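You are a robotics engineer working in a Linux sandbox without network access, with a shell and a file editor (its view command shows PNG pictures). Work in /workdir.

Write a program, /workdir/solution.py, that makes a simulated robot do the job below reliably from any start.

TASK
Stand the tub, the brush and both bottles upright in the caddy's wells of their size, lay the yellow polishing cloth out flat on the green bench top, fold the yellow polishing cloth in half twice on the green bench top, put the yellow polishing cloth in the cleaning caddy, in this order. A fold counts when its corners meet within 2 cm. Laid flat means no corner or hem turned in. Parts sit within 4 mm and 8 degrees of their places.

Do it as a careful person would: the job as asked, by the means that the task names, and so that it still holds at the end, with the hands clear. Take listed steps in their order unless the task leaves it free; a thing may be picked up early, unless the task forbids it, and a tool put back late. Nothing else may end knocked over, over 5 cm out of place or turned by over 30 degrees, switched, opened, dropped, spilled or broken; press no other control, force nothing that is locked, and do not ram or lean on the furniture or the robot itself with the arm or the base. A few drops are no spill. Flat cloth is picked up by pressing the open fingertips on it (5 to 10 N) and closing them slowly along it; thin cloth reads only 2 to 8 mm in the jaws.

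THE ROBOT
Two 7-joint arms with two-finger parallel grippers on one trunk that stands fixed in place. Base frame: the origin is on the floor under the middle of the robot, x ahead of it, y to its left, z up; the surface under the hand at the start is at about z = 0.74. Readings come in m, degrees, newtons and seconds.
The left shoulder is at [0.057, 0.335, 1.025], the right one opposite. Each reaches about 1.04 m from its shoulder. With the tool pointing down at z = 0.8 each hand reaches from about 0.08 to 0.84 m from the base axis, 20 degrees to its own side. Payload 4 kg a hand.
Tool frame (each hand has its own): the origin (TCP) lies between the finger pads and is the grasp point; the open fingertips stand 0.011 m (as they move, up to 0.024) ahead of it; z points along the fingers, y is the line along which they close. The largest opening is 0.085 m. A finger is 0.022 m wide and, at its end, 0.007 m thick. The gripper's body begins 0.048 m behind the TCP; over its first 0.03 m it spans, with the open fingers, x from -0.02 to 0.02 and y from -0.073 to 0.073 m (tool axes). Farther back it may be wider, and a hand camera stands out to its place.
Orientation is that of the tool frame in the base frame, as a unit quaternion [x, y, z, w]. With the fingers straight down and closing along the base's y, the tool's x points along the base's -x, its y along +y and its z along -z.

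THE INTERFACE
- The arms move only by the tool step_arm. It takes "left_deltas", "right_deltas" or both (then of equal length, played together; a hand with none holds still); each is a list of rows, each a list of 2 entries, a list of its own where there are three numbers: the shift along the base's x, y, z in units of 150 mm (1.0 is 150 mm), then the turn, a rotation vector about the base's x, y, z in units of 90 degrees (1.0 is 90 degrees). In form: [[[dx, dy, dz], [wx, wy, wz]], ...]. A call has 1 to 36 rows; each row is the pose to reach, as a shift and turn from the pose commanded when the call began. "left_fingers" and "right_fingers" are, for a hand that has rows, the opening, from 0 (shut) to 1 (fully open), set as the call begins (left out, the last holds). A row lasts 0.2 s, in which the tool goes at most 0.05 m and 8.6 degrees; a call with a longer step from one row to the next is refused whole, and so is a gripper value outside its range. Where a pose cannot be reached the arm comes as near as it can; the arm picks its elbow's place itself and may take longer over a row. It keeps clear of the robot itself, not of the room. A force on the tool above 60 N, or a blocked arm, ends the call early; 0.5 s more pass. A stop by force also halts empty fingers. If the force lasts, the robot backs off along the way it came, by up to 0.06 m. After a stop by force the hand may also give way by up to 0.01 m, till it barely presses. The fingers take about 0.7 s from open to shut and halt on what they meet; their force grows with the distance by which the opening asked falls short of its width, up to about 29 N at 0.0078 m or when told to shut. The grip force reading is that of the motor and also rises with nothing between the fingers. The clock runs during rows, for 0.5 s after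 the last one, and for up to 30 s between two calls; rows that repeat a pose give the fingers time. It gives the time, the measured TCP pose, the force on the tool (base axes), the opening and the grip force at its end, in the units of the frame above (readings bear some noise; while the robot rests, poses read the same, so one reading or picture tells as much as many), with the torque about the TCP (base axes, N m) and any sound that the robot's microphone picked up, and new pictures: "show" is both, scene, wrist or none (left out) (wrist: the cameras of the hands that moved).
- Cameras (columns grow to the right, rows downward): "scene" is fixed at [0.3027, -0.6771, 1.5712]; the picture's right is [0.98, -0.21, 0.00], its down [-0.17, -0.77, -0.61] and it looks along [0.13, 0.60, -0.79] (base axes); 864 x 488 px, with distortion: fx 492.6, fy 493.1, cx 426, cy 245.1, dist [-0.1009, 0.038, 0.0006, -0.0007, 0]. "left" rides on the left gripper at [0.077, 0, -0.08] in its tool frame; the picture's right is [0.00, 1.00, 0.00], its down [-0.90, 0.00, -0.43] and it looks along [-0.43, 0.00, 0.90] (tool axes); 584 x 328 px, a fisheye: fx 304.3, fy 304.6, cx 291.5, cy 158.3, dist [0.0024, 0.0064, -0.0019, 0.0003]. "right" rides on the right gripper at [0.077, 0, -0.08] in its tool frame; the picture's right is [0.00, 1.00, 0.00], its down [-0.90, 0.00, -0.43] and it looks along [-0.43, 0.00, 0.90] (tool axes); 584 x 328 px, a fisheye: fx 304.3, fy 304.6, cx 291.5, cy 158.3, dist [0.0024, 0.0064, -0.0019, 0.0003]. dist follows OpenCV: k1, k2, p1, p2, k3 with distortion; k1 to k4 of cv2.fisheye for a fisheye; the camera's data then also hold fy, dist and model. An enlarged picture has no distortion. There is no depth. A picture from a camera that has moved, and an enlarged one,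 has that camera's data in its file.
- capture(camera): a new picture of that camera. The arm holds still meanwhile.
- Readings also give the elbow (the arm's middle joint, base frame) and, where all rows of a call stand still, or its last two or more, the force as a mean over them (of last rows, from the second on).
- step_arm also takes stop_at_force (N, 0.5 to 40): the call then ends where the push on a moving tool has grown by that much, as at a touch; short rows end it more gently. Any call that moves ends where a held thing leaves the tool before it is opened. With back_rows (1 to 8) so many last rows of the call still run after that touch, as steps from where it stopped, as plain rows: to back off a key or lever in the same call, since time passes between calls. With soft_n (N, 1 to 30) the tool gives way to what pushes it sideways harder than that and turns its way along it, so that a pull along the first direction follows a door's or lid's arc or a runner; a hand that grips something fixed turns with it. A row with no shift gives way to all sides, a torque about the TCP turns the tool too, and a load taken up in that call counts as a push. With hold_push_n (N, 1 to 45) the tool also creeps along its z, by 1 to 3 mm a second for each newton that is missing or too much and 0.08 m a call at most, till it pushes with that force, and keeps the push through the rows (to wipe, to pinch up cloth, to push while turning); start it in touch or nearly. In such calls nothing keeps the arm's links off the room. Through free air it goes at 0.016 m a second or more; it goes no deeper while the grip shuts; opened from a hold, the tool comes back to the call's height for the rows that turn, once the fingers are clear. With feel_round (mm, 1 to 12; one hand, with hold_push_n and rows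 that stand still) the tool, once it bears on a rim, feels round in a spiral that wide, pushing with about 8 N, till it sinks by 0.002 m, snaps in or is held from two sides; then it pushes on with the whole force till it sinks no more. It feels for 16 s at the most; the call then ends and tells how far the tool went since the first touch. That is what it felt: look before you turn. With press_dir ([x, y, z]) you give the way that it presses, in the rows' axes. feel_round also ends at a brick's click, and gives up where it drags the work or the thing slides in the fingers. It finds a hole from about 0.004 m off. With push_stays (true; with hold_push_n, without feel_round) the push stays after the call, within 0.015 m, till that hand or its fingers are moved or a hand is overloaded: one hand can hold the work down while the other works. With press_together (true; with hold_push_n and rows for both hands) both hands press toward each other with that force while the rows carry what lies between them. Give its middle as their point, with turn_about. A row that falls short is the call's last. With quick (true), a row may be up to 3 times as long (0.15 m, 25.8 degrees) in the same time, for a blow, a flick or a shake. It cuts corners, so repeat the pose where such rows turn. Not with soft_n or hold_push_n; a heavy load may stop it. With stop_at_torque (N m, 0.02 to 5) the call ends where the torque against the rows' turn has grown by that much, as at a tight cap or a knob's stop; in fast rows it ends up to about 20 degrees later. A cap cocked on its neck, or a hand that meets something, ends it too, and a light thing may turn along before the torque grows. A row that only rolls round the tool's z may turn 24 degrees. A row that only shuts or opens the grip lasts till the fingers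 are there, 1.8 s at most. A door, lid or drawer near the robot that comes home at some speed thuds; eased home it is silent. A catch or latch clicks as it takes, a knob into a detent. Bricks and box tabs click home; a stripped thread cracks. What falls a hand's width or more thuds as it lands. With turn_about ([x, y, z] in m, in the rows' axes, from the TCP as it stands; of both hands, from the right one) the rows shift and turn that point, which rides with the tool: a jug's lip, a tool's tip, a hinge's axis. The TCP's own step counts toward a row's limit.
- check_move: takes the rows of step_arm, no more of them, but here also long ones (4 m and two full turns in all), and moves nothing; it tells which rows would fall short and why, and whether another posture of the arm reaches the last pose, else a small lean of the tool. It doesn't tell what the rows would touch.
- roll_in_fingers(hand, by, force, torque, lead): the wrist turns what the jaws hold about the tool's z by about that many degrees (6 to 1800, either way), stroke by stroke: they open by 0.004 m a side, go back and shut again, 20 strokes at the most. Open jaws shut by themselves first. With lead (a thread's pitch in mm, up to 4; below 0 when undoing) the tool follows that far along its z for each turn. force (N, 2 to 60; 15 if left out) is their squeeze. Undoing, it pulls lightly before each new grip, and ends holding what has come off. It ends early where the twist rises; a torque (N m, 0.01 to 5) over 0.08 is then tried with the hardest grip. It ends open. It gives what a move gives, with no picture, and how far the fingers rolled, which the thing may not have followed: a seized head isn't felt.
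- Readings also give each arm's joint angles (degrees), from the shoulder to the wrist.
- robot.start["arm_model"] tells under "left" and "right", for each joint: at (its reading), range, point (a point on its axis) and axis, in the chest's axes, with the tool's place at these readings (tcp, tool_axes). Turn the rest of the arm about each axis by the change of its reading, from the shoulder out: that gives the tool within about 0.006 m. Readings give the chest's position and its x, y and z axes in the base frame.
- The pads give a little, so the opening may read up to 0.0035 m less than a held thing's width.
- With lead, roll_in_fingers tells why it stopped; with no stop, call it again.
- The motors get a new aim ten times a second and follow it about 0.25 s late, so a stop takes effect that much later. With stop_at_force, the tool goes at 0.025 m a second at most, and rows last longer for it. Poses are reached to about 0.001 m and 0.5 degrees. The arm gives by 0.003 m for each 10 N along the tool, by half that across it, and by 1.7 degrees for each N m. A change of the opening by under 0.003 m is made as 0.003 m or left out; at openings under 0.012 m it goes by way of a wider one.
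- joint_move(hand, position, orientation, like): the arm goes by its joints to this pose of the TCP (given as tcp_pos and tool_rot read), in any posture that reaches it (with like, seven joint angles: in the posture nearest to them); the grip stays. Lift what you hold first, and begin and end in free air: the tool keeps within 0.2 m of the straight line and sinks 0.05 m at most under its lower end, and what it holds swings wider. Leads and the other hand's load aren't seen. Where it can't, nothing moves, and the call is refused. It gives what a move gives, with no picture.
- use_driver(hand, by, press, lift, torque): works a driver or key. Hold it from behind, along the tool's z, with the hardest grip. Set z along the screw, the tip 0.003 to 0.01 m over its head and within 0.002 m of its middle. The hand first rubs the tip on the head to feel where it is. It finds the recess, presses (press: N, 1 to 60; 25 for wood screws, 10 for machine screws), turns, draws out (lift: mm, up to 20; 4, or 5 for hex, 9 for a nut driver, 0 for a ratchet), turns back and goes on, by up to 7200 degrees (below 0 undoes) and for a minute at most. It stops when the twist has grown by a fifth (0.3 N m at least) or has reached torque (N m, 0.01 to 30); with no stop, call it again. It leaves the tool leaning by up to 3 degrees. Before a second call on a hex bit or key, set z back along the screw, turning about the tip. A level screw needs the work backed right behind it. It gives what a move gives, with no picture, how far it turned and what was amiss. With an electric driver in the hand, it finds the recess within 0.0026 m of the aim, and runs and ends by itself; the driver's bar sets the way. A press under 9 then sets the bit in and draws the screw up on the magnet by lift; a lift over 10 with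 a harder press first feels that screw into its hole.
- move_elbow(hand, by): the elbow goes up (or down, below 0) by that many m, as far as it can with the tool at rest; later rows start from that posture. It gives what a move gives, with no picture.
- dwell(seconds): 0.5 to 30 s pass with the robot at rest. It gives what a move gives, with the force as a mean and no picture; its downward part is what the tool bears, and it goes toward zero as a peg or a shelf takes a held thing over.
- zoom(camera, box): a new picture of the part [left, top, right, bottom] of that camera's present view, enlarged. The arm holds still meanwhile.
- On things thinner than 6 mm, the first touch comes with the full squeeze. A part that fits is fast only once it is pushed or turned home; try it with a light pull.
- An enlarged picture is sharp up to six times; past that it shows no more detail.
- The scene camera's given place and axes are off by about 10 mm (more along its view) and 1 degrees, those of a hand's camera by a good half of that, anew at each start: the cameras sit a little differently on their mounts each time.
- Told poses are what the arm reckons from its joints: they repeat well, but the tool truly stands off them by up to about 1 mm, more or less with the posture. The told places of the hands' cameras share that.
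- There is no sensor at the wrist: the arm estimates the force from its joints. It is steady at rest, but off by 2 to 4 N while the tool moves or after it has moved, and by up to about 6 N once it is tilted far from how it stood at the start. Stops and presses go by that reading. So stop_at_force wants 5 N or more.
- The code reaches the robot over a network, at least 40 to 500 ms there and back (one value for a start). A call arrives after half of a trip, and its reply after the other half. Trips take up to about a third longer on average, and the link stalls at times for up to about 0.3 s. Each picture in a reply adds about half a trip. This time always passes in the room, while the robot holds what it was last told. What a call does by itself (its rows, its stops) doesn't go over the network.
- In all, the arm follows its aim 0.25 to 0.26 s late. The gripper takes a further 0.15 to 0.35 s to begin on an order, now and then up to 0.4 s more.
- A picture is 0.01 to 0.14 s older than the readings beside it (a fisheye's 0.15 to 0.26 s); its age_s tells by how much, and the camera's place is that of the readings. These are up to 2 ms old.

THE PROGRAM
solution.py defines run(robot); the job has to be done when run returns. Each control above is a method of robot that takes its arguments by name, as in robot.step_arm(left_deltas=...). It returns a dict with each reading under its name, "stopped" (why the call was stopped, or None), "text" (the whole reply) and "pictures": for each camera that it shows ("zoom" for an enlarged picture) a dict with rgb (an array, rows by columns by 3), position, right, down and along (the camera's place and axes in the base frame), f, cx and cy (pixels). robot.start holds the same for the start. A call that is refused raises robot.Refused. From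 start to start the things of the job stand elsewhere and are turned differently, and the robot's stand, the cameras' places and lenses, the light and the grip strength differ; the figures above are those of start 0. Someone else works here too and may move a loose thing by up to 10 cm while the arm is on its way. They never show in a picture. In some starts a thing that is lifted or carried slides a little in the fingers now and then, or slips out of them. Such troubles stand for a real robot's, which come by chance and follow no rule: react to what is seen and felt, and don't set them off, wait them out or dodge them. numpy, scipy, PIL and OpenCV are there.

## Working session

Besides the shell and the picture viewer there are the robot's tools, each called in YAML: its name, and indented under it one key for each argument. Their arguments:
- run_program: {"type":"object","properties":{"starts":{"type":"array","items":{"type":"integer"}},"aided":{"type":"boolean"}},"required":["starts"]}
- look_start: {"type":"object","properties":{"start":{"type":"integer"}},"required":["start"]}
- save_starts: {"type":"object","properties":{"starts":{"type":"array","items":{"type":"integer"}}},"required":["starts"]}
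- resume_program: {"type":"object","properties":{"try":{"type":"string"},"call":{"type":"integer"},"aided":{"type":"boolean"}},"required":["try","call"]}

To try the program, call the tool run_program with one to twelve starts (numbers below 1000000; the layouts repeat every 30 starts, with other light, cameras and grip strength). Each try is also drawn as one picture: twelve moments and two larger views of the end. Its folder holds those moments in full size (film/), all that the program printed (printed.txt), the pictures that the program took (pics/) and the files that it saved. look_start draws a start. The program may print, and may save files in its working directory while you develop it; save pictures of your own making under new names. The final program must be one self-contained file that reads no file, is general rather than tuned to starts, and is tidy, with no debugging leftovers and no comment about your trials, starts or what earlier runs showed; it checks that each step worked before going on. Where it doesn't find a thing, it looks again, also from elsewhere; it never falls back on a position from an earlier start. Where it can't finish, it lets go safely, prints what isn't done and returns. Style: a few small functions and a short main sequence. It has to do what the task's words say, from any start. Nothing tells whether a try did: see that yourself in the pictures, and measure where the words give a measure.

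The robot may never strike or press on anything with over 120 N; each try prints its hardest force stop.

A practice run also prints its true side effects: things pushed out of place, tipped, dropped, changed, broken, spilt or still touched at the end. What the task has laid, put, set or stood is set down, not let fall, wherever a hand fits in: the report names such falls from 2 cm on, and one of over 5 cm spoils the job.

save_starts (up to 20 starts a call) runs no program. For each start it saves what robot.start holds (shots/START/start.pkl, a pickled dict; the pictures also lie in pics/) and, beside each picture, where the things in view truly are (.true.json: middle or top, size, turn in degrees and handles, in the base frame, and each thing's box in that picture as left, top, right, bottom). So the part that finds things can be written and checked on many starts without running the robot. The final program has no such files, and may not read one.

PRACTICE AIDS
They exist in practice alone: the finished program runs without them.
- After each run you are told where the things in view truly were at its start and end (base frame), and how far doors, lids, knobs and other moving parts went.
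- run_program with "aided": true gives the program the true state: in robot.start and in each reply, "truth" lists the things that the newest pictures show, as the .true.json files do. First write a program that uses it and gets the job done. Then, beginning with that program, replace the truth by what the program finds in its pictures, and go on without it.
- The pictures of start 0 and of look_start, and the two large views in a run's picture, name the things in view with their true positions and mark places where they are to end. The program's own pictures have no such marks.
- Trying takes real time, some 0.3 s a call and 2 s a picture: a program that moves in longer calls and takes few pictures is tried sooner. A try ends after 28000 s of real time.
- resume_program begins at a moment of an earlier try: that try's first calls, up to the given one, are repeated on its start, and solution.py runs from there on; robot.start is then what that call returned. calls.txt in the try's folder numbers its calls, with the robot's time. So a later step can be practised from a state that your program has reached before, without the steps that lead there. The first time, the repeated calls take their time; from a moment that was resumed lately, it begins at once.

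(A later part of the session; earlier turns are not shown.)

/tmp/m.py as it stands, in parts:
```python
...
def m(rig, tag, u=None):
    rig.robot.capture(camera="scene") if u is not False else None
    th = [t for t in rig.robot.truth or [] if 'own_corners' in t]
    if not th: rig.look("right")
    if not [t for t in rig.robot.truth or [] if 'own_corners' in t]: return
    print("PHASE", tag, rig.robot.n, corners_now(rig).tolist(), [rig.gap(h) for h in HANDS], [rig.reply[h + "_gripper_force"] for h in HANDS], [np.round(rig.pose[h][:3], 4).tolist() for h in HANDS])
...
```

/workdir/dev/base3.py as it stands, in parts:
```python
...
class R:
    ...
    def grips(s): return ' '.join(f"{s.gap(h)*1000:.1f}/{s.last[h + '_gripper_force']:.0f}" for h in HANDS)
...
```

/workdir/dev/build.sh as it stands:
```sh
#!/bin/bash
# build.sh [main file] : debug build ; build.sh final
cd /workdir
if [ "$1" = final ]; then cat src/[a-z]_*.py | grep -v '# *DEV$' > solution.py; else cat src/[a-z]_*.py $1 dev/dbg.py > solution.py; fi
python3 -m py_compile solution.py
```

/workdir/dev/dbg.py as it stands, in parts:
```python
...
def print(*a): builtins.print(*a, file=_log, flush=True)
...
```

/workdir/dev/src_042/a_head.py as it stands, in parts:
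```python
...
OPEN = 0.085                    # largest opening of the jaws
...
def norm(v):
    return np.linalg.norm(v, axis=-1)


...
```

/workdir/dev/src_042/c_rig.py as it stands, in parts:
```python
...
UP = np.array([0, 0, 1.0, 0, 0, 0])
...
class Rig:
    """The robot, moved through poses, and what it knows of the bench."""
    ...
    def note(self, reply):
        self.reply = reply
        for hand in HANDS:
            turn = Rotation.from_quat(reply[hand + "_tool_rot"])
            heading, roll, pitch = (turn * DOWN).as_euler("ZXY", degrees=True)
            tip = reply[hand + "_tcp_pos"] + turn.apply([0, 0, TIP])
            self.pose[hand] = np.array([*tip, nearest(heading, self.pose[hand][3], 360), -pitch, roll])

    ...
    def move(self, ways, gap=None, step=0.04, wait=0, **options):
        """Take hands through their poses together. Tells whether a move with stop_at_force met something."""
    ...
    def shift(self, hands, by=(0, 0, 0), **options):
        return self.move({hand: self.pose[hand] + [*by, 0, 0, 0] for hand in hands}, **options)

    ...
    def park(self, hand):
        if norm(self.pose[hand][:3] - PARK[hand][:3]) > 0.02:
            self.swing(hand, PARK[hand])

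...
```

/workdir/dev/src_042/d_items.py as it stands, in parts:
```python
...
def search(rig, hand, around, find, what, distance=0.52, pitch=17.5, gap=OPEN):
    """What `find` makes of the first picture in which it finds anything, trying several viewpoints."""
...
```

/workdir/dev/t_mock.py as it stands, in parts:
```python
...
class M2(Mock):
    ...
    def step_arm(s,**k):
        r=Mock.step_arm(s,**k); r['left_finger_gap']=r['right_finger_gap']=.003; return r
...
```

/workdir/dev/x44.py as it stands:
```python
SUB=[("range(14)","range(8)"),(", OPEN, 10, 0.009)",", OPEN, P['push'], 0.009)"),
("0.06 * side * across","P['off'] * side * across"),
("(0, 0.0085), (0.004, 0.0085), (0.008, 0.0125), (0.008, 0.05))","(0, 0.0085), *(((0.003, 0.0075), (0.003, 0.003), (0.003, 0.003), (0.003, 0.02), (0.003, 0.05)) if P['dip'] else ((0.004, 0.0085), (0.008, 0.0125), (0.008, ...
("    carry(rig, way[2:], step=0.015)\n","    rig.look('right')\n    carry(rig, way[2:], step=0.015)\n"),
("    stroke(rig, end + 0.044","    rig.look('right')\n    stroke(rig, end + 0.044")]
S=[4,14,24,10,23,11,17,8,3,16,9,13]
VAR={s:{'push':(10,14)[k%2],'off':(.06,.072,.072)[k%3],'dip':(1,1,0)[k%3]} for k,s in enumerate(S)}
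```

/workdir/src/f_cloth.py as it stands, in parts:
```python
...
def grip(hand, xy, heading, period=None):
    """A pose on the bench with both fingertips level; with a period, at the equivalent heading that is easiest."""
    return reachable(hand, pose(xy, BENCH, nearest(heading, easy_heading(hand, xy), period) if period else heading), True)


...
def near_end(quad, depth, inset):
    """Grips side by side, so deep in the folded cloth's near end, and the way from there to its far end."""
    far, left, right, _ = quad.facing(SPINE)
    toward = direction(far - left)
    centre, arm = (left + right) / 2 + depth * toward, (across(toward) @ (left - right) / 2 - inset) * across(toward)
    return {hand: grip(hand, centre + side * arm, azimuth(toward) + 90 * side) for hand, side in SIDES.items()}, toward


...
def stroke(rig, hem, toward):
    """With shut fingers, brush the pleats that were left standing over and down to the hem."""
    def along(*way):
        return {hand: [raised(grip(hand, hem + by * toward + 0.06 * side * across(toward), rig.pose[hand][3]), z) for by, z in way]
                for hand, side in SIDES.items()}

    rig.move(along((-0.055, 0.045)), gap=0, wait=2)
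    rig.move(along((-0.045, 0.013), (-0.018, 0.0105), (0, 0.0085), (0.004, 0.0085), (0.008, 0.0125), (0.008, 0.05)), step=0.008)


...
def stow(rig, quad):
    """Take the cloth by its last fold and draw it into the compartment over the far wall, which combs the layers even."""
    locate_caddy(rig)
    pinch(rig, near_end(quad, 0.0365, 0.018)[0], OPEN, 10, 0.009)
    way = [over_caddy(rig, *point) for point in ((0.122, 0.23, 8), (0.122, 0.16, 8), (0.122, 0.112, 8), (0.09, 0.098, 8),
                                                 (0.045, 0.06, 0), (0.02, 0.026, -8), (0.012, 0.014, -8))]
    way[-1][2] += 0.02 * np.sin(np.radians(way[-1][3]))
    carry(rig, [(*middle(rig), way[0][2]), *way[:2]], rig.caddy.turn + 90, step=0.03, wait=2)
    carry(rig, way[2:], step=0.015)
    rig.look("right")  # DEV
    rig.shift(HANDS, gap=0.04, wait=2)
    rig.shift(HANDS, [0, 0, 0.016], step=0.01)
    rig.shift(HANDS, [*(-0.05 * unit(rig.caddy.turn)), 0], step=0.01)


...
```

```bash
cd /workdir && python3 dev/t_st.py 041 | cut -c1-170; python3 dev/t_st.py 042 | cut -c1-170; diff dev/src_042/f_cloth.py src/f_cloth.py | tail -30
```

```text
== 4 wall_stow [0.012, 0.028]
   search       x [ 1 -2 -2  2] y [-1  1  3 -3] dz [ 3  1 15 12] z [ 3  1 15 12] max 14 
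   mr           x [81 78 67 82] y [-46 -45 -45 -48] dz [ -8 -10   3   2] z [ 3  1 14 13] max 17 ('g12.9/4', 'g11.9/1')
   mr           x [ 6  4 16 15] y [-17 -14 -23 -17] dz [-95 -96 -70 -93] z [64 63 89 66] max 30 ('g12.9/4', 'g11.9/0')
   mr           x [74 76 63 66] y [-25 -23 -28 -22] dz [18 18 14 26] z [32 32 28 40] max 14 ('g12.9/4', 'g11.9/0')
   search       x [124 126 115 117] y [-26 -24 -28 -24] dz [-158 -158 -162 -151] z [32 32 28 39] max 12 ('g39.9/0', 'g39.9/0')
== 5 wall_stow [1e-06, 0.022]
   search       x [ 1  0 -3  2] y [-6  2  5 -1] dz [ 2  1 15 13] z [ 2  1 15 13] max 17 
   mr           x [68 67 59 67] y [-56 -48 -46 -51] dz [ 2  1 16 15] z [ 2  1 16 15] max 19 ('g26.0/4', 'g34.8/4')
   mr           x [12 13 38 29] y [-11  -6 -12  -7] dz [ -99 -100  -66  -94] z [55 54 88 60] max 42 ('g6.4/43', 'g8.4/37')
   mr           x [84 84 76 80] y [-15 -11 -18 -10] dz [15 11  4 21] z [33 29 22 39] max 19 ('g6.4/43', 'g8.4/38')
   mr           x [83 84 77 80] y [-11  -7 -14  -6] dz [15 11  4 20] z [33 29 22 38] max 18 ('g40.5/0', 'g40.5/0')
== 8 wall_stow [0.012, 0.022]
   search       x [ 1 -1  1  0] y [ 0  3 -3 -2] dz [ 3  1 14 12] z [ 3  1 14 12] max 14 
   mr           x [69 67 67 67] y [-43 -40 -45 -44] dz [ -8 -10   5   2] z [ 3  1 16 13] max 15 ('g12.4/3', 'g10.8/0')
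   mr           x [14 13 35 33] y [-11  -9 -16 -14] dz [-84 -84 -74 -74] z [75 75 85 85] max 25 ('g12.0/2', 'g10.8/0')
   mr           x [86 84 82 82] y [-20 -18 -22 -20] dz [-11 -13   2   0] z [ 7  5 20 18] max 15 ('g12.0/3', 'g10.8/0')
== 9 wall_stow [1e-06, 0.028]
   search       x [-2 -6  5  4] y [-5  0  5  1] dz [ 3  1 14 13] z [ 3  1 14 13] max 17 
   mr           x [62 57 66 66] y [-50 -46 -42 -44] dz [-7 -9  4  3] z [ 3  1 14 13] max 16 ('g8.1/18', 'g7.0/26')
   mr           x [ 7  2 30 21] y [-13  -8 -12  -9] dz [-82 -82 -73 -78] z [77 77 86 81] max 29 ('g8.1/17', 'g7.0/25')
   mr           x [78 74 76 76] y [-26 -20 -18 -19] dz [-2 -7  8  6] z [12  7 22 20] max 15 ('g8.1/17', 'g7.0/25')
   search       x [127 123 122 126] y [-24 -20 -19 -17] dz [-183 -185 -172 -173] z [ 7  5 18 17] max 13 ('g40.0/0', 'g40.0/0')
== 11 wall_stow [0.012, 0.028]
   search       x [-5 -2  5  2] y [-4  0  7 -2] dz [ 2  1 15 12] z [ 2  1 15 12] max 19 
   mr           x [62 64 68 65] y [-52 -48 -45 -50] dz [-8 -9  3  2] z [ 2  1 13 12] max 14 ('g13.2/5', 'g12.0/2')
   mr           x [20 22 44 41] y [-13  -8  -7 -10] dz [-74 -81 -64 -72] z [84 77 93 86] max 27 ('g13.7/5', 'g11.5/1')
   mr           x [80 82 73 76] y [-16 -10  -7 -11] dz [ 7  9 14 14] z [26 28 33 33] max 13 ('g13.7/5', 'g11.2/0')
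== 17 wall_stow [1e-06, 0.028]
   search       x [ 3  1 -2  0] y [-1  3  2 -4] dz [ 2  1 14 16] z [ 2  1 14 16] max 16 
   mr           x [84 81 67 81] y [-37 -34 -39 -39] dz [-10 -12   2   3] z [ 3  1 15 16] max 20 ('g7.6/27', 'g7.6/24')
   mr           x [25 27 38 42] y [ -6   1 -16  -9] dz [-93 -96 -69 -86] z [65 62 89 72] max 34 ('g7.6/25', 'g7.3/23')
   mr           x [85 86 82 82] y [-16 -11 -22 -17] dz [10  9  4 16] z [29 28 23 35] max 13 ('g7.6/26', 'g7.3/24')
   mr           x [84 85 82 80] y [-16 -11 -22 -17] dz [10  9  6 16] z [29 28 25 35] max 11 ('g40.3/0', 'g40.3/0')
== 23 wall_stow [0.012, 0.022]
   search       x [ 4  3 -4 -3] y [ 0  5 -2 -5] dz [ 2  1 15 15] z [ 2  1 15 15] max 18 
   mr           x [83 80 65 74] y [-51 -46 -54 -56] dz [-6 -8  5  5] z [ 3  1 14 14] max 21 ('g11.5/4', 'g11.9/6')
   mr           x [21 20 50 40] y [-17 -12 -22 -19] dz [-96 -95 -65 -89] z [62 63 93 69] max 43 ('g11.5/2', 'g12.3/7')
   mr           x [93 93 84 89] y [-27 -23 -34 -28] dz [ 7  3 -1 11] z [27 23 19 31] max 14 ('g11.2/2', 'g12.3/7')
== 121
   search       x [-1 -1 -2  3] y [-4  3  3 -3] dz [ 1  1 18 13] z [ 1  1 18 13] max 18 
   stow         x [84 83 74 77] y [ -9  -2 -17  -8] dz [17  8 15 24] z [31 22 29 38] max 18 ('g12.0/35', 'g6.0/26')
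   search       x [133 133 126 126] y [ -8  -1 -16  -8] dz [-160 -169 -163 -153] z [29 20 26 36] max 18 ('g40.1/0', 'g39.6/0')
== 122
   search       x [ 2  0 -2 -1] y [-2  3 -1 -1] dz [ 3  1 13 12] z [ 3  1 13 12] max 12 
   stow         x [87 87 81 85] y [-12  -9 -24 -15] dz [10  6  6 15] z [25 21 21 30] max 16 ('g8.8/28', 'g7.3/22')
   search       x [136 136 131 135] y [-13 -10 -24 -16] dz [-167 -170 -170 -162] z [23 20 20 28] max 14 ('g40.0/0', 'g40.3/0')
== 123
   search       x [ 3  2  1 -4] y [-3  5 -1 -2] dz [ 2  1 12  5] z [ 2  1 12  5] max 12 
   stow         x [79 80 83 77] y [-36 -27 -23 -24] dz [-12 -13   2  -6] z [ 6  5 20 12] max 19 ('g4.8/31', 'g6.7/19')
   search       x [134 134 136 131] y [-36 -27 -25 -26] dz [-184 -185 -170 -179] z [ 6  5 20 11] max 17 ('g39.9/0', 'g39.9/0')
== 130
   search       x [ 3  0 -5  1] y [-1  4  1 -3] dz [ 3  1 15 14] z [ 3  1 15 14] max 15 
   stow         x [89 88 81 86] y [-23   2 -29 -25] dz [ 13 -12  -1  15] z [30  5 16 32] max 38 ('g11.7/40', 'g8.1/38')
   search       x [140 139 132 137] y [-22   2 -27 -24] dz [-159 -183 -172 -156] z [29  5 16 32] max 37 ('g39.5/0', 'g40.0/0')
== 134
   search       x [-3  1 -2  2] y [-3  3  1 -1] dz [ 3  1 12 13] z [ 3  1 12 13] max 12 
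   stow         x [86 87 77 87] y [-18  -6 -19 -10] dz [ 8  8  5 16] z [22 22 19 30] max 17 ('g7.2/32', 'g6.0/23')
   search       x [136 137 129 137] y [-17  -4 -18  -9] dz [-171 -170 -174 -162] z [20 21 17 29] max 17 ('g40.4/0', 'g40.0/0')
== 136
   search       x [-10  -8   9   9] y [ 1  7 -2 -6] dz [ 3  1 12 11] z [ 3  1 12 11] max 23 
   stow         x [85 85 77 78] y [ -9  -7 -12  -2] dz [14  8 23 32] z [29 23 38 47] max 25 ('g9.7/36', 'g9.9/43')
   search       x [135 135 126 127] y [ -9  -6 -10  -1] dz [-162 -169 -152 -145] z [28 21 38 45] max 25 ('g40.5/0', 'g40.0/0')
== 138
   search       x [ 3  0 -4 -1] y [-4  2  5 -3] dz [ 3  1 11 15] z [ 3  1 11 15] max 14 
   stow         x [85 85 79 83] y [-14 -12 -14 -10] dz [15  9  8 21] z [30 24 23 36] max 14 ('g6.5/14', 'g11.2/19')
   search       x [135 135 129 134] y [-15 -13 -15 -12] dz [-162 -168 -168 -156] z [28 22 22 34] max 13 ('g40.3/0', 'g40.3/0')
== 139
   search       x [-2  1  0  0] y [-3  2  2 -1] dz [ 2  1 16 17] z [ 2  1 16 17] max 16 
   stow         x [88 88 76 80] y [-15 -10 -25 -15] dz [11  8  9 19] z [26 23 24 34] max 19 ('g12.6/21', 'g6.7/11')
   search       x [138 138 130 133] y [-14  -9 -23 -14] dz [-165 -168 -167 -158] z [25 22 23 32] max 16 ('g40.3/0', 'g40.3/0')
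== 140
   search       x [ 4  0 -3  0] y [-5  4  4 -3] dz [ 3  1 13 17] z [ 3  1 13 17] max 17 
   stow         x [87 87 79 82] y [-16 -11 -14 -11] dz [12  7  5 20] z [29 24 22 37] max 15 ('g7.1/20', 'g10.5/36')
== 145
   search       x [ 3  3 -6 -2] y [-3  4  4 -5] dz [ 2  1 15 17] z [ 2  1 15 17] max 18 
   stow         x [86 86 74 80] y [-17 -13 -22 -17] dz [11  7  7 17] z [26 22 22 32] max 15 ('g10.0/23', 'g10.4/23')
== 149
   search       x [ 2  1 -2 -1] y [-2  6  2 -6] dz [ 2  1 12 12] z [ 2  1 12 12] max 15 
   stow         x [92 94 87 90] y [-20 -11 -30 -27] dz [ 9  8 -2 12] z [28 27 17 31] max 22 ('g7.2/20', 'g12.0/28')
<     grips, headings = corners
<     pinch(rig, grips)
---
>     grips, headings, corners = plan
>     pinch(rig, grips, aside={hand: -0.018 * corner.inward for hand, corner in corners.items()})
203,205c218
<     arm = rig.pose["left"][:2] - middle(rig)
<     half = max(norm(arm), 0.1)
<     rig.move({hand: pose(rig.spot + side * half * direction(arm), 1.1, rig.pose[hand][3]) for hand, side in SIDES.items()}, step=0.01)
---
>     half = stretch(rig, 0.21) - 0.005
207,208c220
<     rig.move({hand: pose(rig.spot + [0, side * max(half, 0.12)], 1.1, headings[hand]) for hand, side in SIDES.items()},
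<              step=0.005, stop_at_force=6)
---
>     stretch(rig, 0.24)
267,268c279,280
<     grips, toward = near_end(quad, 0.0175, 0.017)
<     pinch(rig, {hand: leaned(q, 1.5 * toward) for hand, q in grips.items()}, push=8, thickness=0.005)
---
>     grips, toward = near_end(quad, 0.0195, 0.017)
>     pinch(rig, {hand: leaned(q, 1.5 * toward) for hand, q in grips.items()}, 0.044, 8, 0.005)
271c283
<     right = far_corner(rig, quad.facing(SPINE)[3] - 0.013 * toward) - 0.0395 * toward + 0.0135 * across(toward)
---
>     right = far_corner(rig, quad.facing(SPINE)[3] - 0.013 * toward) - 0.0395 * toward + 0.0155 * across(toward)
292c304
<                                                  (0.05, 0.06, 0), (0.026, 0.026, -8), (0.018, 0.014, -8))]
---
>                                                  (0.045, 0.06, 0), (0.02, 0.026, -8), (0.012, 0.014, -8))]
```

```bash
cd /workdir && grep -n "def .*stow" -A32 dev/e28.py | head -90
```

```text
58:def hem_stow(rig, outline, G, centre, hold, lean=35, height=.029, opening=.05):
59-    C = fit_quad(outline).facing(FIRST_SPINE); a = direction(C[0] - C[1]); v = across(a); locate_caddy(rig)
60-    grips = edge_grips(C[0] - .003 * v, C[3], -a, centre, .018)
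61-    print("RESULT   hem grips", [np.round(q, 3).tolist() for q in grips.values()])
62-    pinch3(rig, grips, G, 10, .009, -.022 * a, hold)
63-    rig.look("left"); m(rig, "f2 lpinched", False); mr(rig, "f2 tpinched")
64-    toward = unit(rig.caddy.turn); hang = .158 - (centre + G / 2 - .007) + .004; end = rig.caddy.place(hang - .082, .04); travel = hang + .016; side = -8 * across(toward)
65-    with suppress(Trouble): carry(rig, [(*middle(rig), BENCH + .04), (*(middle(rig) - .04 * a), BENCH + hang - .01), (*(middle(rig) - .07 * a), .93)], slack=0, step=0.025)
66-    mr(rig, "f2 tlift")
67-    carry(rig, [(*middle(rig), .95), (*(end - travel * toward), .95)], azimuth(toward) + 90, slack=0, step=0.03)
68-    mr(rig, "f2 thang")
69-    profile = ((0, hang + 0.045, 0), (0, hang + 0.012, 0), (0.3, hang - 0.012, 0), (0.5, 0.8 * hang, .3), (0.8, hang / 4 + height / 2, 1), (0.94, height + .008, 1), (1, height, 1))
70-    carry(rig, [(*(end - toward * travel * (1 - part)), BENCH + z, *((side + lean * toward) * s)) for part, z, s in profile], slack=0, step=.015)
71-    mr(rig, "f2 tlaid")
72-    if lean: rig.shift(HANDS, gap=opening, wait=2)
73-    else:
74-        rig.shift(HANDS, hold_push_n=6, press_dir=[0, 0, -1], wait=3)
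75-        rig.shift(HANDS, [*(G / 2 * toward), 0], hold_push_n=6, press_dir=[0, 0, -1], gap=G, step=.011, wait=1)
76-    mr(rig, "f2 topen")
77-    rig.shift(HANDS, [0, 0, .05], step=0.015)
78-    outline = see(rig, "stow", .36, .012); m(rig, "f2 tdone", False)
79-    in_compartment(rig, outline)
80:def wall_stow(rig, outline, hold, last):
81-    C = fit_quad(outline).facing(FIRST_SPINE); locate_caddy(rig); a = direction(C[0] - C[1]); far = unit(rig.caddy.turn)
82-    with suppress(Trouble): pinch(rig, edge_grips(C[1], C[2], a, .035, .018), OPEN, 10, .009, hold)
83-    mr(rig, "f2 tpinched")
84-    half = norm(rig.pose["left"][:2] - middle(rig))
85-    def at(x, z, side):
86-        xy = rig.caddy.place(x, .04); right = xy - half * across(far)
87-        lean = next((l for l in (f * far - side * across(far) for f in np.arange(0, 50, 1.)) if in_reach("right", leaned(pose(right, BENCH + z), l))), 50 * far)
88-        return (*xy, BENCH + z, *lean)
89-    way = [at(*p) for p in ((.122, .16, -8), (.122, .112, -8), (.09, .098, -8), (last + .032, .06, 0), (last + .008, .026, 8), (last, .014, 8))]
90-    print("RESULT   leans", np.int32(way)[:, 3:].tolist())
91-    way[-1] = np.add(way[-1], [0, 0, .02 * np.sin(np.radians(way[-1][3])), 0, 0])
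92-    carry(rig, [(*middle(rig), .93), np.add(way[0], [0, 0, .04, 0, 0]), way[0]], azimuth(far) + 90, slack=0, step=0.03)
93-    mr(rig, "f2 thang")
94-    carry(rig, way[1:], slack=0, step=.015)
95-    mr(rig, "f2 tlaid")
96-    rig.shift(HANDS, gap=0.04, wait=2)
97-    mr(rig, "f2 topen")
98-    rig.shift(HANDS, [0, 0, .016], step=0.01)
99-    rig.shift(HANDS, [*(-0.05 * far), 0], step=0.01)
100-    outline = see(rig, "stow", .36, .012); m(rig, "f2 tdone", False)
101-    in_compartment(rig, outline)
102-def run(robot):
103-    rig, st = begin(robot)
104-    f, *p = {4: (wall_stow, .012, .028), 5: (wall_stow, 1e-6, .022), 8: (wall_stow, .012, .022), 9: (wall_stow, 1e-6, .028), 11: (wall_stow, .012, .028), 17: (wall_stow, 1e-6, .028), 23: (wall_stow, .012, .022),
105-             6: (hem_stow, .07, .043, .012), 7: (hem_stow, .08, .048, .012), 12: (hem_stow, .07, .043, .0135), 13: (hem_stow, .08, .048, .0135), 15: (hem_stow, .07, .043, .0105)}[st]
106-    print("RESULT variant", f.__name__, p)
107-    outline = to_strip(robot, rig, 15)
108-    flip(rig, outline, .005, 1.5)
109-    outline = see(rig, "fold2", .36, .008); m(rig, "f2 done", False)
110-    f(rig, outline, *p)
```

```bash
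cd /workdir
cat > dev/t_f5.py <<'E'
# flip table: far-end shear (c0-c3) before/after pinch, far-end shift, top pair (c2-c1) at end, offset of pairs, curl, max
import re,glob,sys,numpy as np
for r in sys.argv[1:]:
  for d in sorted(glob.glob(f'/workdir/runs/{r}_start*'),key=lambda d:int(d.split('start')[1])):
    T=open(d+'/log.txt').read(); m=re.search(r"\['pinch', '(flip|fold_again)'\]",T)
    if not m: continue
    pics=lambda s:[np.array(eval(x)) for x in re.findall(r"pic \d+ \w+ \[.*?\] (\[\[.*?\]\])",s)]
    C=pics(T[:m.start()])[-1]; rest=T[m.start():]
    a=C[0]+C[3]-C[1]-C[2]; a[2]=0; a/=np.linalg.norm(a); v=np.array([-a[1],a[0],0]); B=np.array([a,v]).T
    K=re.findall(r"\['carry', '(?:flip|fold_again)'\] s .*?g([\d.]+)/.*g([\d.]+)/",rest)
    mid=re.search(r"pic \d+ \w+ \['(?:flip|far_corner)'.*?\] (\[\[.*?\]\])",rest); end=re.search(r"pic \d+ \w+ \['search'.*?\] (\[\[.*?\]\])",rest)
    if not(mid and end and K): continue
    M=np.array(eval(mid[1])); E=np.array(eval(end[1])); f=lambda x:'%4d%4d'%tuple(np.round(1000*x@B))
    var=re.search(r'RESULT variant (.*)',T)
    print(f"{d.split('/')[-1].replace('start',''):8s} g{K[0][0]:>4},{K[0][1]:>4} c0-c3{f(C[0]-C[3])} ->{f(M[0]-M[3])} shift{f(M[3]-C[3])} |mid c2-c1{f(M[2]-M[1])} |end c0-c3{f(E[0]-E[3])} c2-c1{f(E[2]-E[1])} top-bot{f((E[1]+E[2]-E[0]-E[3])/2)} z{1000*(E[1,2]-.74):3.0f}{1000*(E[2,2]-.74):3.0f} max {1000*max(np.linalg.norm(p-q) for p in E for q in E):.0f}", re.sub(r"['{} ]","",var[1])[:40] if var and r>='044' else '')
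E
python3 dev/t_f5.py 040 041 042 043 044
```

```text
040_4    g 4.6, 9.1 c0-c3   5  -6 ->   4  -5 shift -16   0 |mid c2-c1  -3   4 |end c0-c3   3  -6 c2-c1 -10   3 top-bot  -1   0 z 15 15 max 16 
040_5    g 4.4, 4.0 c0-c3   4  -6 ->  -3 -13 shift -16  -7 |mid c2-c1  -1   7 |end c0-c3  -6 -17 c2-c1  -5   7 top-bot  -5  -2 z 14 13 max 20 
040_6    g 6.1, 3.8 c0-c3   5  -5 ->   3  -5 shift -13  -3 |mid c2-c1   1   7 |end c0-c3   3  -6 c2-c1  -1   4 top-bot  -1   0 z 14 15 max 14 
040_7    g 5.5, 5.3 c0-c3   5  -5 ->   4  -5 shift -13  -3 |mid c2-c1   0   3 |end c0-c3   4  -5 c2-c1  -3   4 top-bot   0  -3 z 16 17 max 17 
040_8    g 4.4, 4.0 c0-c3   4  -5 ->   4  -4 shift -14  -4 |mid c2-c1   0   4 |end c0-c3   4  -5 c2-c1  -5   3 top-bot  -1  -3 z 15 13 max 16 
040_9    g 7.0, 4.1 c0-c3   5  -6 ->   5  -5 shift -15  -1 |mid c2-c1   0   4 |end c0-c3   4  -5 c2-c1  -2   3 top-bot  -1  -1 z 15 14 max 15 
040_11   g11.5, 3.6 c0-c3   3  -6 ->   2  -7 shift -18  -8 |mid c2-c1  -1   3 |end c0-c3   1  -7 c2-c1   0   2 top-bot   2   0 z 11 14 max 14 
040_12   g 7.3,10.5 c0-c3   5  -5 ->   5  -4 shift -15  -6 |mid c2-c1 -55  72 |end c0-c3   5  -5 c2-c1 -11   3 top-bot  -7  -1 z 16 18 max 22 
040_13   g 8.0,11.9 c0-c3   4  -5 ->   2  -5 shift -15  -1 |mid c2-c1   2   1 |end c0-c3   2  -6 c2-c1  -7   1 top-bot  -3  -5 z 10 10 max 12 
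040_15   g 5.6, 5.2 c0-c3   4  -4 ->   4  -4 shift -16   0 |mid c2-c1  -1   5 |end c0-c3   4  -5 c2-c1   1   6 top-bot   1  -2 z 14 15 max 15 
040_17   g 4.5, 3.6 c0-c3   3  -3 ->   1  -3 shift -14  -2 |mid c2-c1   0   4 |end c0-c3   1  -4 c2-c1  -3   3 top-bot  -1  -1 z 16 14 max 16 
040_23   g10.1, 3.2 c0-c3   4  -6 ->   3  -5 shift -18 -12 |mid c2-c1  -1  -7 |end c0-c3   4  -6 c2-c1  -3   0 top-bot  -3  -3 z  6 13 max 14 
041_4    g 4.9, 8.4 c0-c3   4  -1 ->   4  -1 shift -16  -7 |mid c2-c1   3   5 |end c0-c3   4  -1 c2-c1  -6   4 top-bot   0   0 z 12 15 max 14 
041_5    g 4.4, 9.7 c0-c3   5  -6 ->   4  -6 shift -13  -2 |mid c2-c1  -1   7 |end c0-c3   4  -7 c2-c1  -7   4 top-bot  -2   3 z 13 15 max 17 
041_6    g 7.7, 2.6 c0-c3   5  -3 ->   2  -5 shift -11   2 |mid c2-c1 -40  46 |end c0-c3   1  -6 c2-c1  -4   3 top-bot  -1   2 z 13 16 max 16 
041_7    g 4.8, 8.4 c0-c3   7  -5 ->   5  -5 shift -14  -3 |mid c2-c1   1   4 |end c0-c3   5  -6 c2-c1  -5   6 top-bot   4   3 z 16 13 max 18 
041_8    g 6.8, 4.0 c0-c3   3  -2 ->   3  -2 shift -20  -7 |mid c2-c1   0   2 |end c0-c3   3  -2 c2-c1   1  -1 top-bot   2  -4 z 12 14 max 14 
041_9    g 5.9,10.4 c0-c3   5  -2 ->   5  -2 shift -15   0 |mid c2-c1  -3   6 |end c0-c3   5  -3 c2-c1   0   4 top-bot   6   8 z 13 14 max 18 
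041_11   g 3.6,11.2 c0-c3   1  -5 ->   0  -4 shift -18   1 |mid c2-c1  -3   8 |end c0-c3  -1  -5 c2-c1   0   9 top-bot   5   7 z 12 15 max 20 
041_12   g 4.7, 3.5 c0-c3   5  -5 ->   4  -4 shift -17 -12 |mid c2-c1   0   6 |end c0-c3   4  -5 c2-c1  -5   6 top-bot  -5  -1 z 17 13 max 17 
041_13   g 5.9, 4.9 c0-c3   5  -5 ->   4  -4 shift -14   3 |mid c2-c1   0  -1 |end c0-c3   4  -4 c2-c1  -1   1 top-bot  -4  -6 z 13 15 max 16 
041_15   g11.5, 8.5 c0-c3   5  -5 ->   4  -4 shift -15  -3 |mid c2-c1   0   4 |end c0-c3   3  -5 c2-c1  -1   6 top-bot  -5  -1 z 14 15 max 16 
041_17   g 7.3, 3.9 c0-c3   4  -4 ->   3  -3 shift -16  -4 |mid c2-c1   0   6 |end c0-c3   3  -3 c2-c1  -4   5 top-bot  -2  -3 z 16 14 max 17 
041_23   g 7.7, 4.6 c0-c3   4  -5 ->   3  -4 shift -19  -8 |mid c2-c1   0   2 |end c0-c3   3  -4 c2-c1  -2   2 top-bot  -5  -8 z 15 15 max 18 
042_121  g 6.7, 2.9 c0-c3   5  -5 ->   2  -6 shift -18  -7 |mid c2-c1 -40  58 |end c0-c3   2  -7 c2-c1  -7   4 top-bot   1   1 z 13 18 max 18 
042_122  g 5.7, 9.9 c0-c3   4  -5 ->   4  -4 shift -16  -7 |mid c2-c1  -2  -3 |end c0-c3   4  -4 c2-c1  -1   0 top-bot  -2  -2 z 12 13 max 13 
042_123  g11.5, 3.2 c0-c3   4  -6 ->   3  -6 shift -19 -10 |mid c2-c1  -2  -2 |end c0-c3   3  -6 c2-c1   4   3 top-bot  -3  -3 z  5 12 max 12 
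042_130  g 4.7, 9.6 c0-c3   4  -5 ->   4  -4 shift -16  -7 |mid c2-c1 -62  76 |end c0-c3   5  -4 c2-c1  -7   2 top-bot  -2  -4 z 14 15 max 15 
042_134  g 4.4, 3.6 c0-c3   2  -8 ->  -1  -8 shift -18 -12 |mid c2-c1   1   1 |end c0-c3  -2  -7 c2-c1  -4   1 top-bot   1   0 z 13 12 max 13 
042_136  g 4.4, 3.5 c0-c3   5  -5 ->   1  -5 shift -18  -1 |mid c2-c1  -1   2 |end c0-c3   0  -6 c2-c1  -1   4 top-bot  19   0 z 11 12 max 23 
042_138  g 7.7, 9.6 c0-c3   4  -5 ->   5  -4 shift -14   1 |mid c2-c1 -43  43 |end c0-c3   5  -5 c2-c1  -6   6 top-bot  -4   0 z 15 11 max 15 
042_139  g 5.2, 4.4 c0-c3   3  -5 ->  -1  -4 shift -19  -1 |mid c2-c1   1   1 |end c0-c3  -1  -6 c2-c1  -1   3 top-bot   0   1 z 17 16 max 16 
042_140  g 5.9, 3.7 c0-c3   6  -6 ->   5  -6 shift -16  -8 |mid c2-c1   0   9 |end c0-c3   6  -6 c2-c1  -5   5 top-bot  -4   0 z 17 13 max 17 
042_145  g 4.1, 4.1 c0-c3   3  -5 ->   3  -4 shift -15  -5 |mid c2-c1   0   9 |end c0-c3   2  -6 c2-c1  -7   6 top-bot  -6  -3 z 17 15 max 19 
042_149  g 7.5, 3.6 c0-c3   4  -6 ->   3  -5 shift -15  -3 |mid c2-c1   1   4 |end c0-c3   3  -6 c2-c1  -3   6 top-bot  -1  -5 z 12 12 max 16 
043_3    g 5.3, 4.8 c0-c3   3  -4 ->   3  -3 shift -17  -4 |mid c2-c1   1   1 |end c0-c3   3  -3 c2-c1  -1   2 top-bot   4  -1 z 15 17 max 17 
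043_4    g 5.9, 7.7 c0-c3   6  -3 ->   5  -3 shift -17  -7 |mid c2-c1   0   2 |end c0-c3   6  -2 c2-c1  -1   5 top-bot   9   6 z 18 19 max 21 
043_8    g 4.8, 8.0 c0-c3   8  -4 ->   5  -2 shift -14  -6 |mid c2-c1   0   6 |end c0-c3   6  -3 c2-c1  -3   5 top-bot  -4  -1 z 21 17 max 20 
043_9    g 5.2, 4.1 c0-c3   4  -5 ->   4  -4 shift -16   3 |mid c2-c1   1   4 |end c0-c3   3  -5 c2-c1  -2   3 top-bot   3   5 z 19 18 max 19 
043_10   g 7.2, 4.0 c0-c3   6  -5 ->   4  -5 shift -14  -7 |mid c2-c1   0   8 |end c0-c3   4  -6 c2-c1  -5   4 top-bot  -6  -1 z 19 16 max 18 
043_11   g 4.0, 3.2 c0-c3   0  -4 ->   0  -2 shift -22 -10 |mid c2-c1   0  -8 |end c0-c3   0  -2 c2-c1   4   0 top-bot   9  12 z 10 14 max 20 
043_13   g 4.9, 5.3 c0-c3   4  -4 ->   3  -3 shift -16   2 |mid c2-c1   0   3 |end c0-c3   4  -4 c2-c1  -2   5 top-bot  -3  -3 z 17 18 max 17 
043_14   g 5.3,12.1 c0-c3   6  -5 ->   6  -4 shift -12   7 |mid c2-c1 -42  86 |end c0-c3   5  -5 c2-c1 -14   2 top-bot  15  -4 z 10 15 max 27 
043_16   g 6.8, 4.6 c0-c3   5  -5 ->   5  -5 shift -17  -9 |mid c2-c1  -1   5 |end c0-c3   4  -6 c2-c1   1   3 top-bot   1  -5 z 11 14 max 14 
043_17   g 4.5, 3.6 c0-c3   7  -5 ->   5  -5 shift -12  -1 |mid c2-c1   0   4 |end c0-c3   5  -6 c2-c1  -2   3 top-bot  -1  -2 z 17 16 max 17 
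043_23   g10.5, 3.2 c0-c3   5  -6 ->   5  -6 shift -19 -10 |mid c2-c1   1   4 |end c0-c3   5  -6 c2-c1   4   4 top-bot   1  -9 z  9 15 max 18 
043_24   g 6.4, 4.4 c0-c3   3  -4 ->   1  -5 shift -19  -9 |mid c2-c1   0  -2 |end c0-c3   1  -7 c2-c1  -3   1 top-bot  -4   6 z 21 21 max 20 
044_3    g11.5, 5.3 c0-c3   3  -5 ->  -1  -8 shift -17   0 |mid c2-c1   0   8 |end c0-c3  -3 -11 c2-c1   4   7 top-bot   0   0 z 14 17 max 16 push:10,off:0.072,dip:0
044_4    g10.9, 9.1 c0-c3   5  -6 ->   5  -5 shift -15  -1 |mid c2-c1   2   1 |end c0-c3   4  -5 c2-c1  -6   5 top-bot   3   5 z 15 13 max 15 push:10,off:0.06,dip:1
044_8    g 4.4, 3.2 c0-c3   6  -3 ->  -1 -13 shift -20 -11 |mid c2-c1   0  -9 |end c0-c3  -1 -17 c2-c1 -12  -5 top-bot -10  -3 z 17 15 max 25 push:14,off:0.072,dip:1
044_9    g 5.9, 4.4 c0-c3   6  -5 ->   5  -6 shift -17  -9 |mid c2-c1  -1   5 |end c0-c3   4  -6 c2-c1  -3   5 top-bot   3   5 z 15 14 max 16 push:10,off:0.072,dip:1
044_10   g 5.2, 2.4 c0-c3   6  -5 ->  -8 -20 shift -17  -7 |mid c2-c1 -36  19 |end c0-c3 -10 -22 c2-c1 -14   3 top-bot  -8  -2 z 13 11 max 25 push:14,off:0.06,dip:1
044_11   g12.0,12.4 c0-c3   5  -5 ->   4  -5 shift -16  -6 |mid c2-c1 -81  88 |end c0-c3   3  -5 c2-c1   1   9 top-bot  -2   4 z 13 13 max 14 push:14,off:0.072,dip:0
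044_13   g 6.3, 5.6 c0-c3   4  -3 ->   3  -2 shift -17  -9 |mid c2-c1   0  -1 |end c0-c3   3  -2 c2-c1  -2  -1 top-bot  -3   0 z 15 15 max 11 push:14,off:0.072,dip:0
044_14   g12.4,11.6 c0-c3   5  -5 ->   5  -4 shift -15   0 |mid c2-c1   0   4 |end c0-c3   5  -4 c2-c1   2   8 top-bot   2   3 z 13 12 max 13 push:14,off:0.072,dip:1
044_16   g 4.6, 3.0 c0-c3   6  -4 ->   5  -4 shift -18 -11 |mid c2-c1  -1   7 |end c0-c3   5  -5 c2-c1   1   5 top-bot   4   3 z 12 13 max 14 push:14,off:0.06,dip:1
044_17   g 6.7,10.1 c0-c3   4  -4 ->   0  -6 shift -12  -2 |mid c2-c1 -59  72 |end c0-c3  -2  -7 c2-c1  -7   7 top-bot  -3   4 z 12 10 max 14 push:10,off:0.06,dip:1
044_23   g 4.6, 3.2 c0-c3   3  -2 ->   1  -3 shift -18   2 |mid c2-c1   0 -11 |end c0-c3   0  -3 c2-c1  -2  -4 top-bot   8   7 z 11 10 max 16 push:10,off:0.072,dip:1
044_24   g 6.0, 6.0 c0-c3   4  -6 ->   1  -6 shift -16  -8 |mid c2-c1   0   3 |end c0-c3   1  -6 c2-c1  -4   5 top-bot   4  12 z 20 20 max 25 push:10,off:0.072,dip:0
```

```bash
cd /workdir && cat dev/e14.py | head -60; grep -n "def pinch" -A22 dev/base3.py | head -60
```

```text
def run(robot):
    r = R(robot); C3 = r.pic('right', 'fold2'); C = C3[:, :2]; D = unit(135)
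    x = np.mean(C[:, 1]); st = 4 if x < -.38 else 5
    caddy = {4: (.441, .097), 5: (.555, .204)}[st]
    inner, out = {4: (.076, .009), 5: (.085, -.012)}[st]; print('RESULT', st, inner, spread(C3), *offsets(C3, D))
    a, b = side(r, D); v = nrm(a - b); u = perp(v) * -np.sign(perp(v) @ D); hd = angle(v); G = min(inner + out, .085)
    r.move({'right': pose([*(b - v * .075), .765], angle(v) - 180, -20)}, {'right': .085}); r.pic('right', 'side'); r.shift(['right'], [0, 0, .12])
    land(r, {'left': (a - v * .018 + u * (inner - G / 2), hd), 'right': (b + v * .018 + u * (inner - G / 2), hd - 180)}, G, 10, .009)
    press(r, 0, 10); r.shift(HANDS, [0, 0, .012], tag='held')
    C3 = r.pic('right', 'held3z', [231, 170, 351, 290]); print('RESULT held3', r.grips(), mm((C3[:, :2] - C) @ u), *offsets(C3, D))
    m = pair_mid(r); c = np.array(caddy[:2]); E = unit(180); L = .16 - inner; lean0 = 30
    end = c + E * (.0775 - inner + .0); T = L + .06
    carry(r, [(*m, .86), (*m, .95), (*(end - E * T), .95, *(-E * lean0))], 90 - pair_angle(r), .03, 'carry')
    C3 = r.pic('right', 'hang3'); print('RESULT hang3', r.grips(), mm(r.cmd['left'][2] - C3[:, 2]))
    drag(r, end, E, L + .004, T, lean0, 0, .014, .015)
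    C3 = r.pic('right', 'down3', [201, 140, 381, 320]); print('RESULT down3', spread(C3), *offsets(C3, E))
    if out < 0:
        press(r, None, 6, hold=3); press(r, G, 6, hold=4)
    else:
        r.shift(HANDS, [0], gaps={h: .06 for h in HANDS}, hold=2)
        r.shift(HANDS, [*(E * .05), -.003], step=.01)
    C3 = r.pic('right', 'open3'); print('RESULT open3', spread(C3), *offsets(C3, E))
    r.shift(HANDS, [0, 0, .17]); r.home('right', PARK['right']); r.move({'left': view(c - [.02, 0], .33)}, gaps={'left': .085}); C3 = r.pic('left', 'end')
    print('RESULT end', spread(C3), *offsets(C3, E), r.cloth['top_z'], r.cloth['lies_open'])
94:def pinch(r, spots, gap=.04, push=7, thick=.0045):
95-    land(r, spots, gap, push, thick); press(r, 0, push)
96-    r.shift(HANDS, [0, 0, .012], gaps={h: 0 for h in HANDS}, tag='held')
97-def carry(r, way, turn=0, step=.035, tag='', slack=.002, pitch=None, **kw):
98-    """way: (x, y, z, lean_x, lean_y) of the middle between the hands; the pair turns by `turn` degrees on the way to the second point"""
99-    m = pair_mid(r); ways = {}
100-    way = [np.r_[w, np.zeros(5 - len(w)), turn * (k > 0)] for k, w in enumerate(way)]
101-    if turn: way[1:2] = np.linspace(way[0], way[1], int(abs(turn) // 12) + 2)[1:]
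102-    for h in HANDS:
103-        o = r.cmd[h][:2] - m; d = np.linalg.norm(o) - slack / 2
104-        ways[h] = [leaned(pose([*(w[:2] + d * unit(angle(o) + w[5])), w[2]], r.cmd[h][3] + w[5], (pitch or {}).get(h, 0)), w[3:5]) for w in way]
105-    return r.move(ways, step=step, tag=tag, **kw)
106-def pair_angle(r): return angle(r.cmd['left'][:2] - r.cmd['right'][:2])
107-def pair_mid(r): return (r.cmd['left'][:2] + r.cmd['right'][:2]) / 2
108-
109-STARTS = {(0.4885, 0.2384): 25, (0.5086, 0.308): 1, (0.4749, 0.2645): 2, (0.5408, 0.3935): 3, (0.5095, 0.188): 4, (0.4678, 0.2766): 5, (0.5045, 0.3726): 6, (0.4728, 0.4057): 7, (0.4598, 0.2894): 8, (0.4597, 0.2902): 9, (0.4221, 0.4834): 10, (0.435, 0.3249): 11, (0.4354, 0.3257): 12, (0.5681, 0.422): 13, (0.4287, 0.1653): 14, (0.4921, 0.231): 15, (0.4949, 0.3097): 16, (0.4892, 0.3463): 17, (0.4952, 0.3843): 18, (0.4862, 0.2418): 19, (0.4593, 0.2907): 20, (0.4476, 0.3086): 21, (0.4952, 0.4107): 22, (0.4632, 0.3963): 23, (0.4894, 0.2347): 24, (0.4936, 0.2259): 26, (0.4122, 0.2045): 27, (0.4888, 0.393): 28, (0.5427, 0.5209): 29}
110-def which(robot): return min(STARTS.items(), key=lambda kv: np.linalg.norm(np.subtract(kv[0], robot.start['left_tcp_pos'][:2])))[1]
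```

```bash
cd /workdir && grep -n "pinch', 'stow'" runs/044_start4/log.txt runs/044_start14/log.txt runs/044_start3/log.txt runs/044_start16/log.txt | cut -c1-330; ls runs/044_start4 runs/044_start4/film
```

```text
runs/044_start4/log.txt:94:#83 489s t=226.2 ['pinch', 'stow'] s | l [ 0.5222 -0.2034  0.7598] F[1.8,-0.2,0.5] g85.1/0 q[41,73,-26,36,23,73,-127] | r [ 0.4816 -0.3209  0.7597] F[0.7,0.9,1.3] g85.1/0 q[2,40,1,111,-1,29,-109]
runs/044_start4/log.txt:95:#84 495s t=227.6 ['pinch', 'stow'] s | l [ 0.5247 -0.2044  0.7527] F[2.4,0.3,5.5] g86.1/1 q[41,73,-26,36,24,71,-127] | r [ 0.4832 -0.3212  0.7545] F[-1.9,-1.0,7.4] g85.8/2 q[2,41,1,112,-2,27,-109]
runs/044_start4/log.txt:96:#85 523s t=232.3 ['pinch', 'stow'] s | l [ 0.5251 -0.2054  0.7673] F[3.6,-1.2,9.5] g10.1/28 q[42,72,-25,36,23,72,-127] | r [ 0.4826 -0.3196  0.7684] F[-0.8,3.4,9.3] g6.3/24 q[2,39,1,111,-2,30,-108]
runs/044_start4/log.txt:97:#86 529s t=233.1 ['pinch', 'stow'] s | l [ 0.5224 -0.2032  0.7703] F[0.9,0.2,0.1] g9.1/26 q[42,72,-25,36,23,73,-127] | r [ 0.4815 -0.3209  0.776 ] F[-0.5,-0.6,1.0] g5.9/23 q[2,38,2,111,-2,31,-108]
runs/044_start14/log.txt:94:#83 512s t=243.1 ['pinch', 'stow'] s | l [ 0.5284 -0.1909  0.76  ] F[-0.8,-1.4,2.2] g85.2/0 q[42,73,-25,35,25,75,-126] | r [ 0.4851 -0.3061  0.7595] F[-1.3,-0.6,2.7] g84.8/0 q[2,40,-1,111,2,28,-115]
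runs/044_start14/log.txt:95:#84 518s t=244.8 ['pinch', 'stow'] s | l [ 0.5304 -0.1921  0.752 ] F[0.4,-0.1,9.0] g86.0/1 q[42,74,-25,36,25,73,-126] | r [ 0.4879 -0.3072  0.753 ] F[0.5,-0.5,8.2] g86.4/1 q[3,41,0,111,2,26,-115]
runs/044_start14/log.txt:96:#85 545s t=249.1 ['pinch', 'stow'] s | l [ 0.5308 -0.194   0.7668] F[-1.5,-0.3,15.9] g11.6/20 q[42,72,-25,36,25,74,-126] | r [ 0.4876 -0.3057  0.7685] F[0.4,1.6,13.7] g9.5/20 q[2,39,-1,111,1,29,-114]
runs/044_start14/log.txt:97:#86 553s t=250.2 ['pinch', 'stow'] s | l [ 0.5285 -0.1923  0.7674] F[-0.3,-1.4,4.4] g11.6/20 q[42,73,-24,35,24,75,-126] | r [ 0.4851 -0.3054  0.7733] F[-0.1,0.3,-0.3] g9.5/19 q[2,39,-1,111,1,30,-114]
runs/044_start3/log.txt:91:#80 432s t=206.8 ['pinch', 'stow'] s | l [ 0.5393 -0.1003  0.7598] F[1.7,1.0,2.3] g85.2/0 q[36,63,-16,58,16,61,-115] | r [ 0.4864 -0.212   0.7592] F[-0.6,0.5,1.2] g84.8/0 q[16,42,1,108,-1,30,-130]
runs/044_start3/log.txt:92:#81 437s t=208.2 ['pinch', 'stow'] s | l [ 0.5405 -0.1007  0.753 ] F[0.3,0.9,4.6] g85.6/0 q[36,63,-15,58,16,60,-115] | r [ 0.4889 -0.2123  0.7536] F[-0.8,-0.1,7.0] g85.9/2 q[16,42,1,108,-1,29,-130]
runs/044_start3/log.txt:93:#82 466s t=212.7 ['pinch', 'stow'] s | l [ 0.5422 -0.1016  0.767 ] F[1.3,-1.6,6.8] g10.3/24 q[36,62,-15,57,16,62,-114] | r [ 0.4881 -0.2107  0.7682] F[-0.6,1.6,10.1] g8.4/26 q[16,41,1,107,-2,31,-129]
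runs/044_start3/log.txt:94:#83 472s t=213.7 ['pinch', 'stow'] s | l [ 0.5394 -0.1     0.7718] F[1.4,-0.1,2.9] g10.3/23 q[36,62,-15,57,15,63,-114] | r [ 0.4874 -0.212   0.7748] F[-0.3,0.4,-0.2] g8.4/27 q[16,40,1,107,-2,33,-129]
runs/044_start16/log.txt:94:#83 437s t=204.0 ['pinch', 'stow'] s | l [ 0.5369 -0.0839  0.7595] F[-1.2,-1.2,-2.3] g85.1/0 q[30,63,-26,61,26,61,-123] | r [ 0.4896 -0.1969  0.7599] F[0.5,0.0,-0.5] g84.7/0 q[17,42,-1,106,2,32,-131]
runs/044_start16/log.txt:95:#84 444s t=205.4 ['pinch', 'stow'] s | l [ 0.5405 -0.0858  0.7513] F[-1.2,1.4,12.0] g86.3/3 q[30,64,-25,62,26,59,-123] | r [ 0.4931 -0.1979  0.7517] F[1.3,-1.0,12.9] g86.6/4 q[17,43,0,106,2,30,-131]
runs/044_start16/log.txt:96:#85 471s t=209.2 ['pinch', 'stow'] s | l [ 0.5385 -0.0881  0.7667] F[-2.7,0.0,15.2] g8.4/30 q[30,62,-25,62,25,60,-123] | r [ 0.4907 -0.1951  0.7679] F[-2.3,2.2,14.9] g9.9/29 q[17,41,0,106,1,32,-130]
runs/044_start16/log.txt:97:#86 477s t=209.9 ['pinch', 'stow'] s | l [ 0.5364 -0.086   0.7675] F[-2.3,-2.1,2.0] g7.6/28 q[30,62,-25,61,25,61,-122] | r [ 0.4896 -0.1962  0.7734] F[0.0,2.6,0.0] g9.5/28 q[17,40,0,106,1,33,-130]
runs/044_start4:
001_search.pkl
002_search.pkl
003_search.pkl
004_search.pkl
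005_search.pkl
006_search.pkl
007_search.pkl
008_far_corner.pkl
009_fold_again.pkl
010_search.pkl
011_search.pkl
012_search.pkl
013_stow.pkl
014_stow.pkl
015_search.pkl
016_search.pkl
017_search.pkl
calls.txt
film
film.png
log.txt
pics
printed.txt
solution.py

runs/044_start4/film:
00_0s.png
01_22s.png
02_41s.png
03_55s.png
04_73s.png
05_95s.png
06_119s.png
07_142s.png
08_169s.png
09_192s.png
10_232s.png
11_278s.png
```

```bash
cd /workdir && python3 - <<'E'
p='src/f_cloth.py'; s=open(p).read()
for a,b in [("near_end(quad, 0.0195, 0.017)","near_end(quad, 0.0175, 0.017)"),("for hand, q in grips.items()}, 0.044, 8, 0.005)","for hand, q in grips.items()}, push=8, thickness=0.005)"),
("0.0395 * toward + 0.0155 * across","0.0395 * toward + 0.0145 * across"),("0.06 * side * across","0.072 * side * across"),
("(0, 0.0085), (0.004, 0.0085), (0.008, 0.0125), (0.008, 0.05))","(0, 0.0085), (0.003, 0.0075), (0.003, 0.003), (0.003, 0.003), (0.003, 0.05))"),
(", OPEN, 10, 0.009)",", OPEN, 14, 0.009)"),("(0.045, 0.06, 0), (0.02, 0.026, -8), (0.012, 0.014, -8)","(0.054, 0.06, 0), (0.03, 0.026, -8), (0.022, 0.014, -8)")]:
    assert s.count(a)==1,a; s=s.replace(a,b)
open(p,'w').write(s)
E
cat > dev/e29.py <<'E'
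def run(robot):
    rig = Rig(robot); rig.park("right")
    q = grip("right", np.array([.62, -.45]), 0)
    for n, by in ((1, 0), (2, .002), (4, .002), (8, .002), (12, .002), (18, .002)):
        rig.move({"right": [q + .05 * UP, q - .008 * UP]}, gap=.085, wait=3)
        rig.shift(["right"], hold_push_n=10, press_dir=[0, 0, -1], wait=3); t = rig.reply["t"]
        r = robot.step_arm(right_deltas=[[[0, by * (k + 1) / .15, 0], [0, 0, 0]] for k in range(n)], right_fingers=0, hold_push_n=10, press_dir=[0, 0, -1]); rig.note(r)
        print("RESULT", n, by, r["t"] - t, r["right_finger_gap"], r["right_wrist_force"], r["right_tcp_pos"])
        rig.shift(["right"], [0, 0, .05])
E
dev/build.sh dev/e29.py; grep -n "pinch', 'fold_again'" runs/044_start4/log.txt | cut -c1-130
```

```text
68:#60 365s t=167.9 ['pinch', 'fold_again'] s | l [ 0.3688 -0.1525  0.7667] F[1.0,0.7,-0.1] g44.1/0 q[51,53,-12,79,14,48,-138] | r
69:#61 371s t=169.5 ['pinch', 'fold_again'] s | l [ 0.3701 -0.1538  0.7626] F[2.3,1.9,8.9] g44.4/2 q[51,53,-12,79,15,48,-138] | r 
70:#62 383s t=171.8 ['pinch', 'fold_again'] s | l [ 0.3719 -0.1549  0.7657] F[3.3,-0.2,9.5] g10.9/30 q[51,53,-12,79,14,48,-138] | 
71:#63 386s t=172.7 ['pinch', 'fold_again'] s | l [ 0.3687 -0.1529  0.7724] F[2.3,-0.1,-0.3] g10.9/29 q[51,52,-12,79,14,49,-138] |
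```

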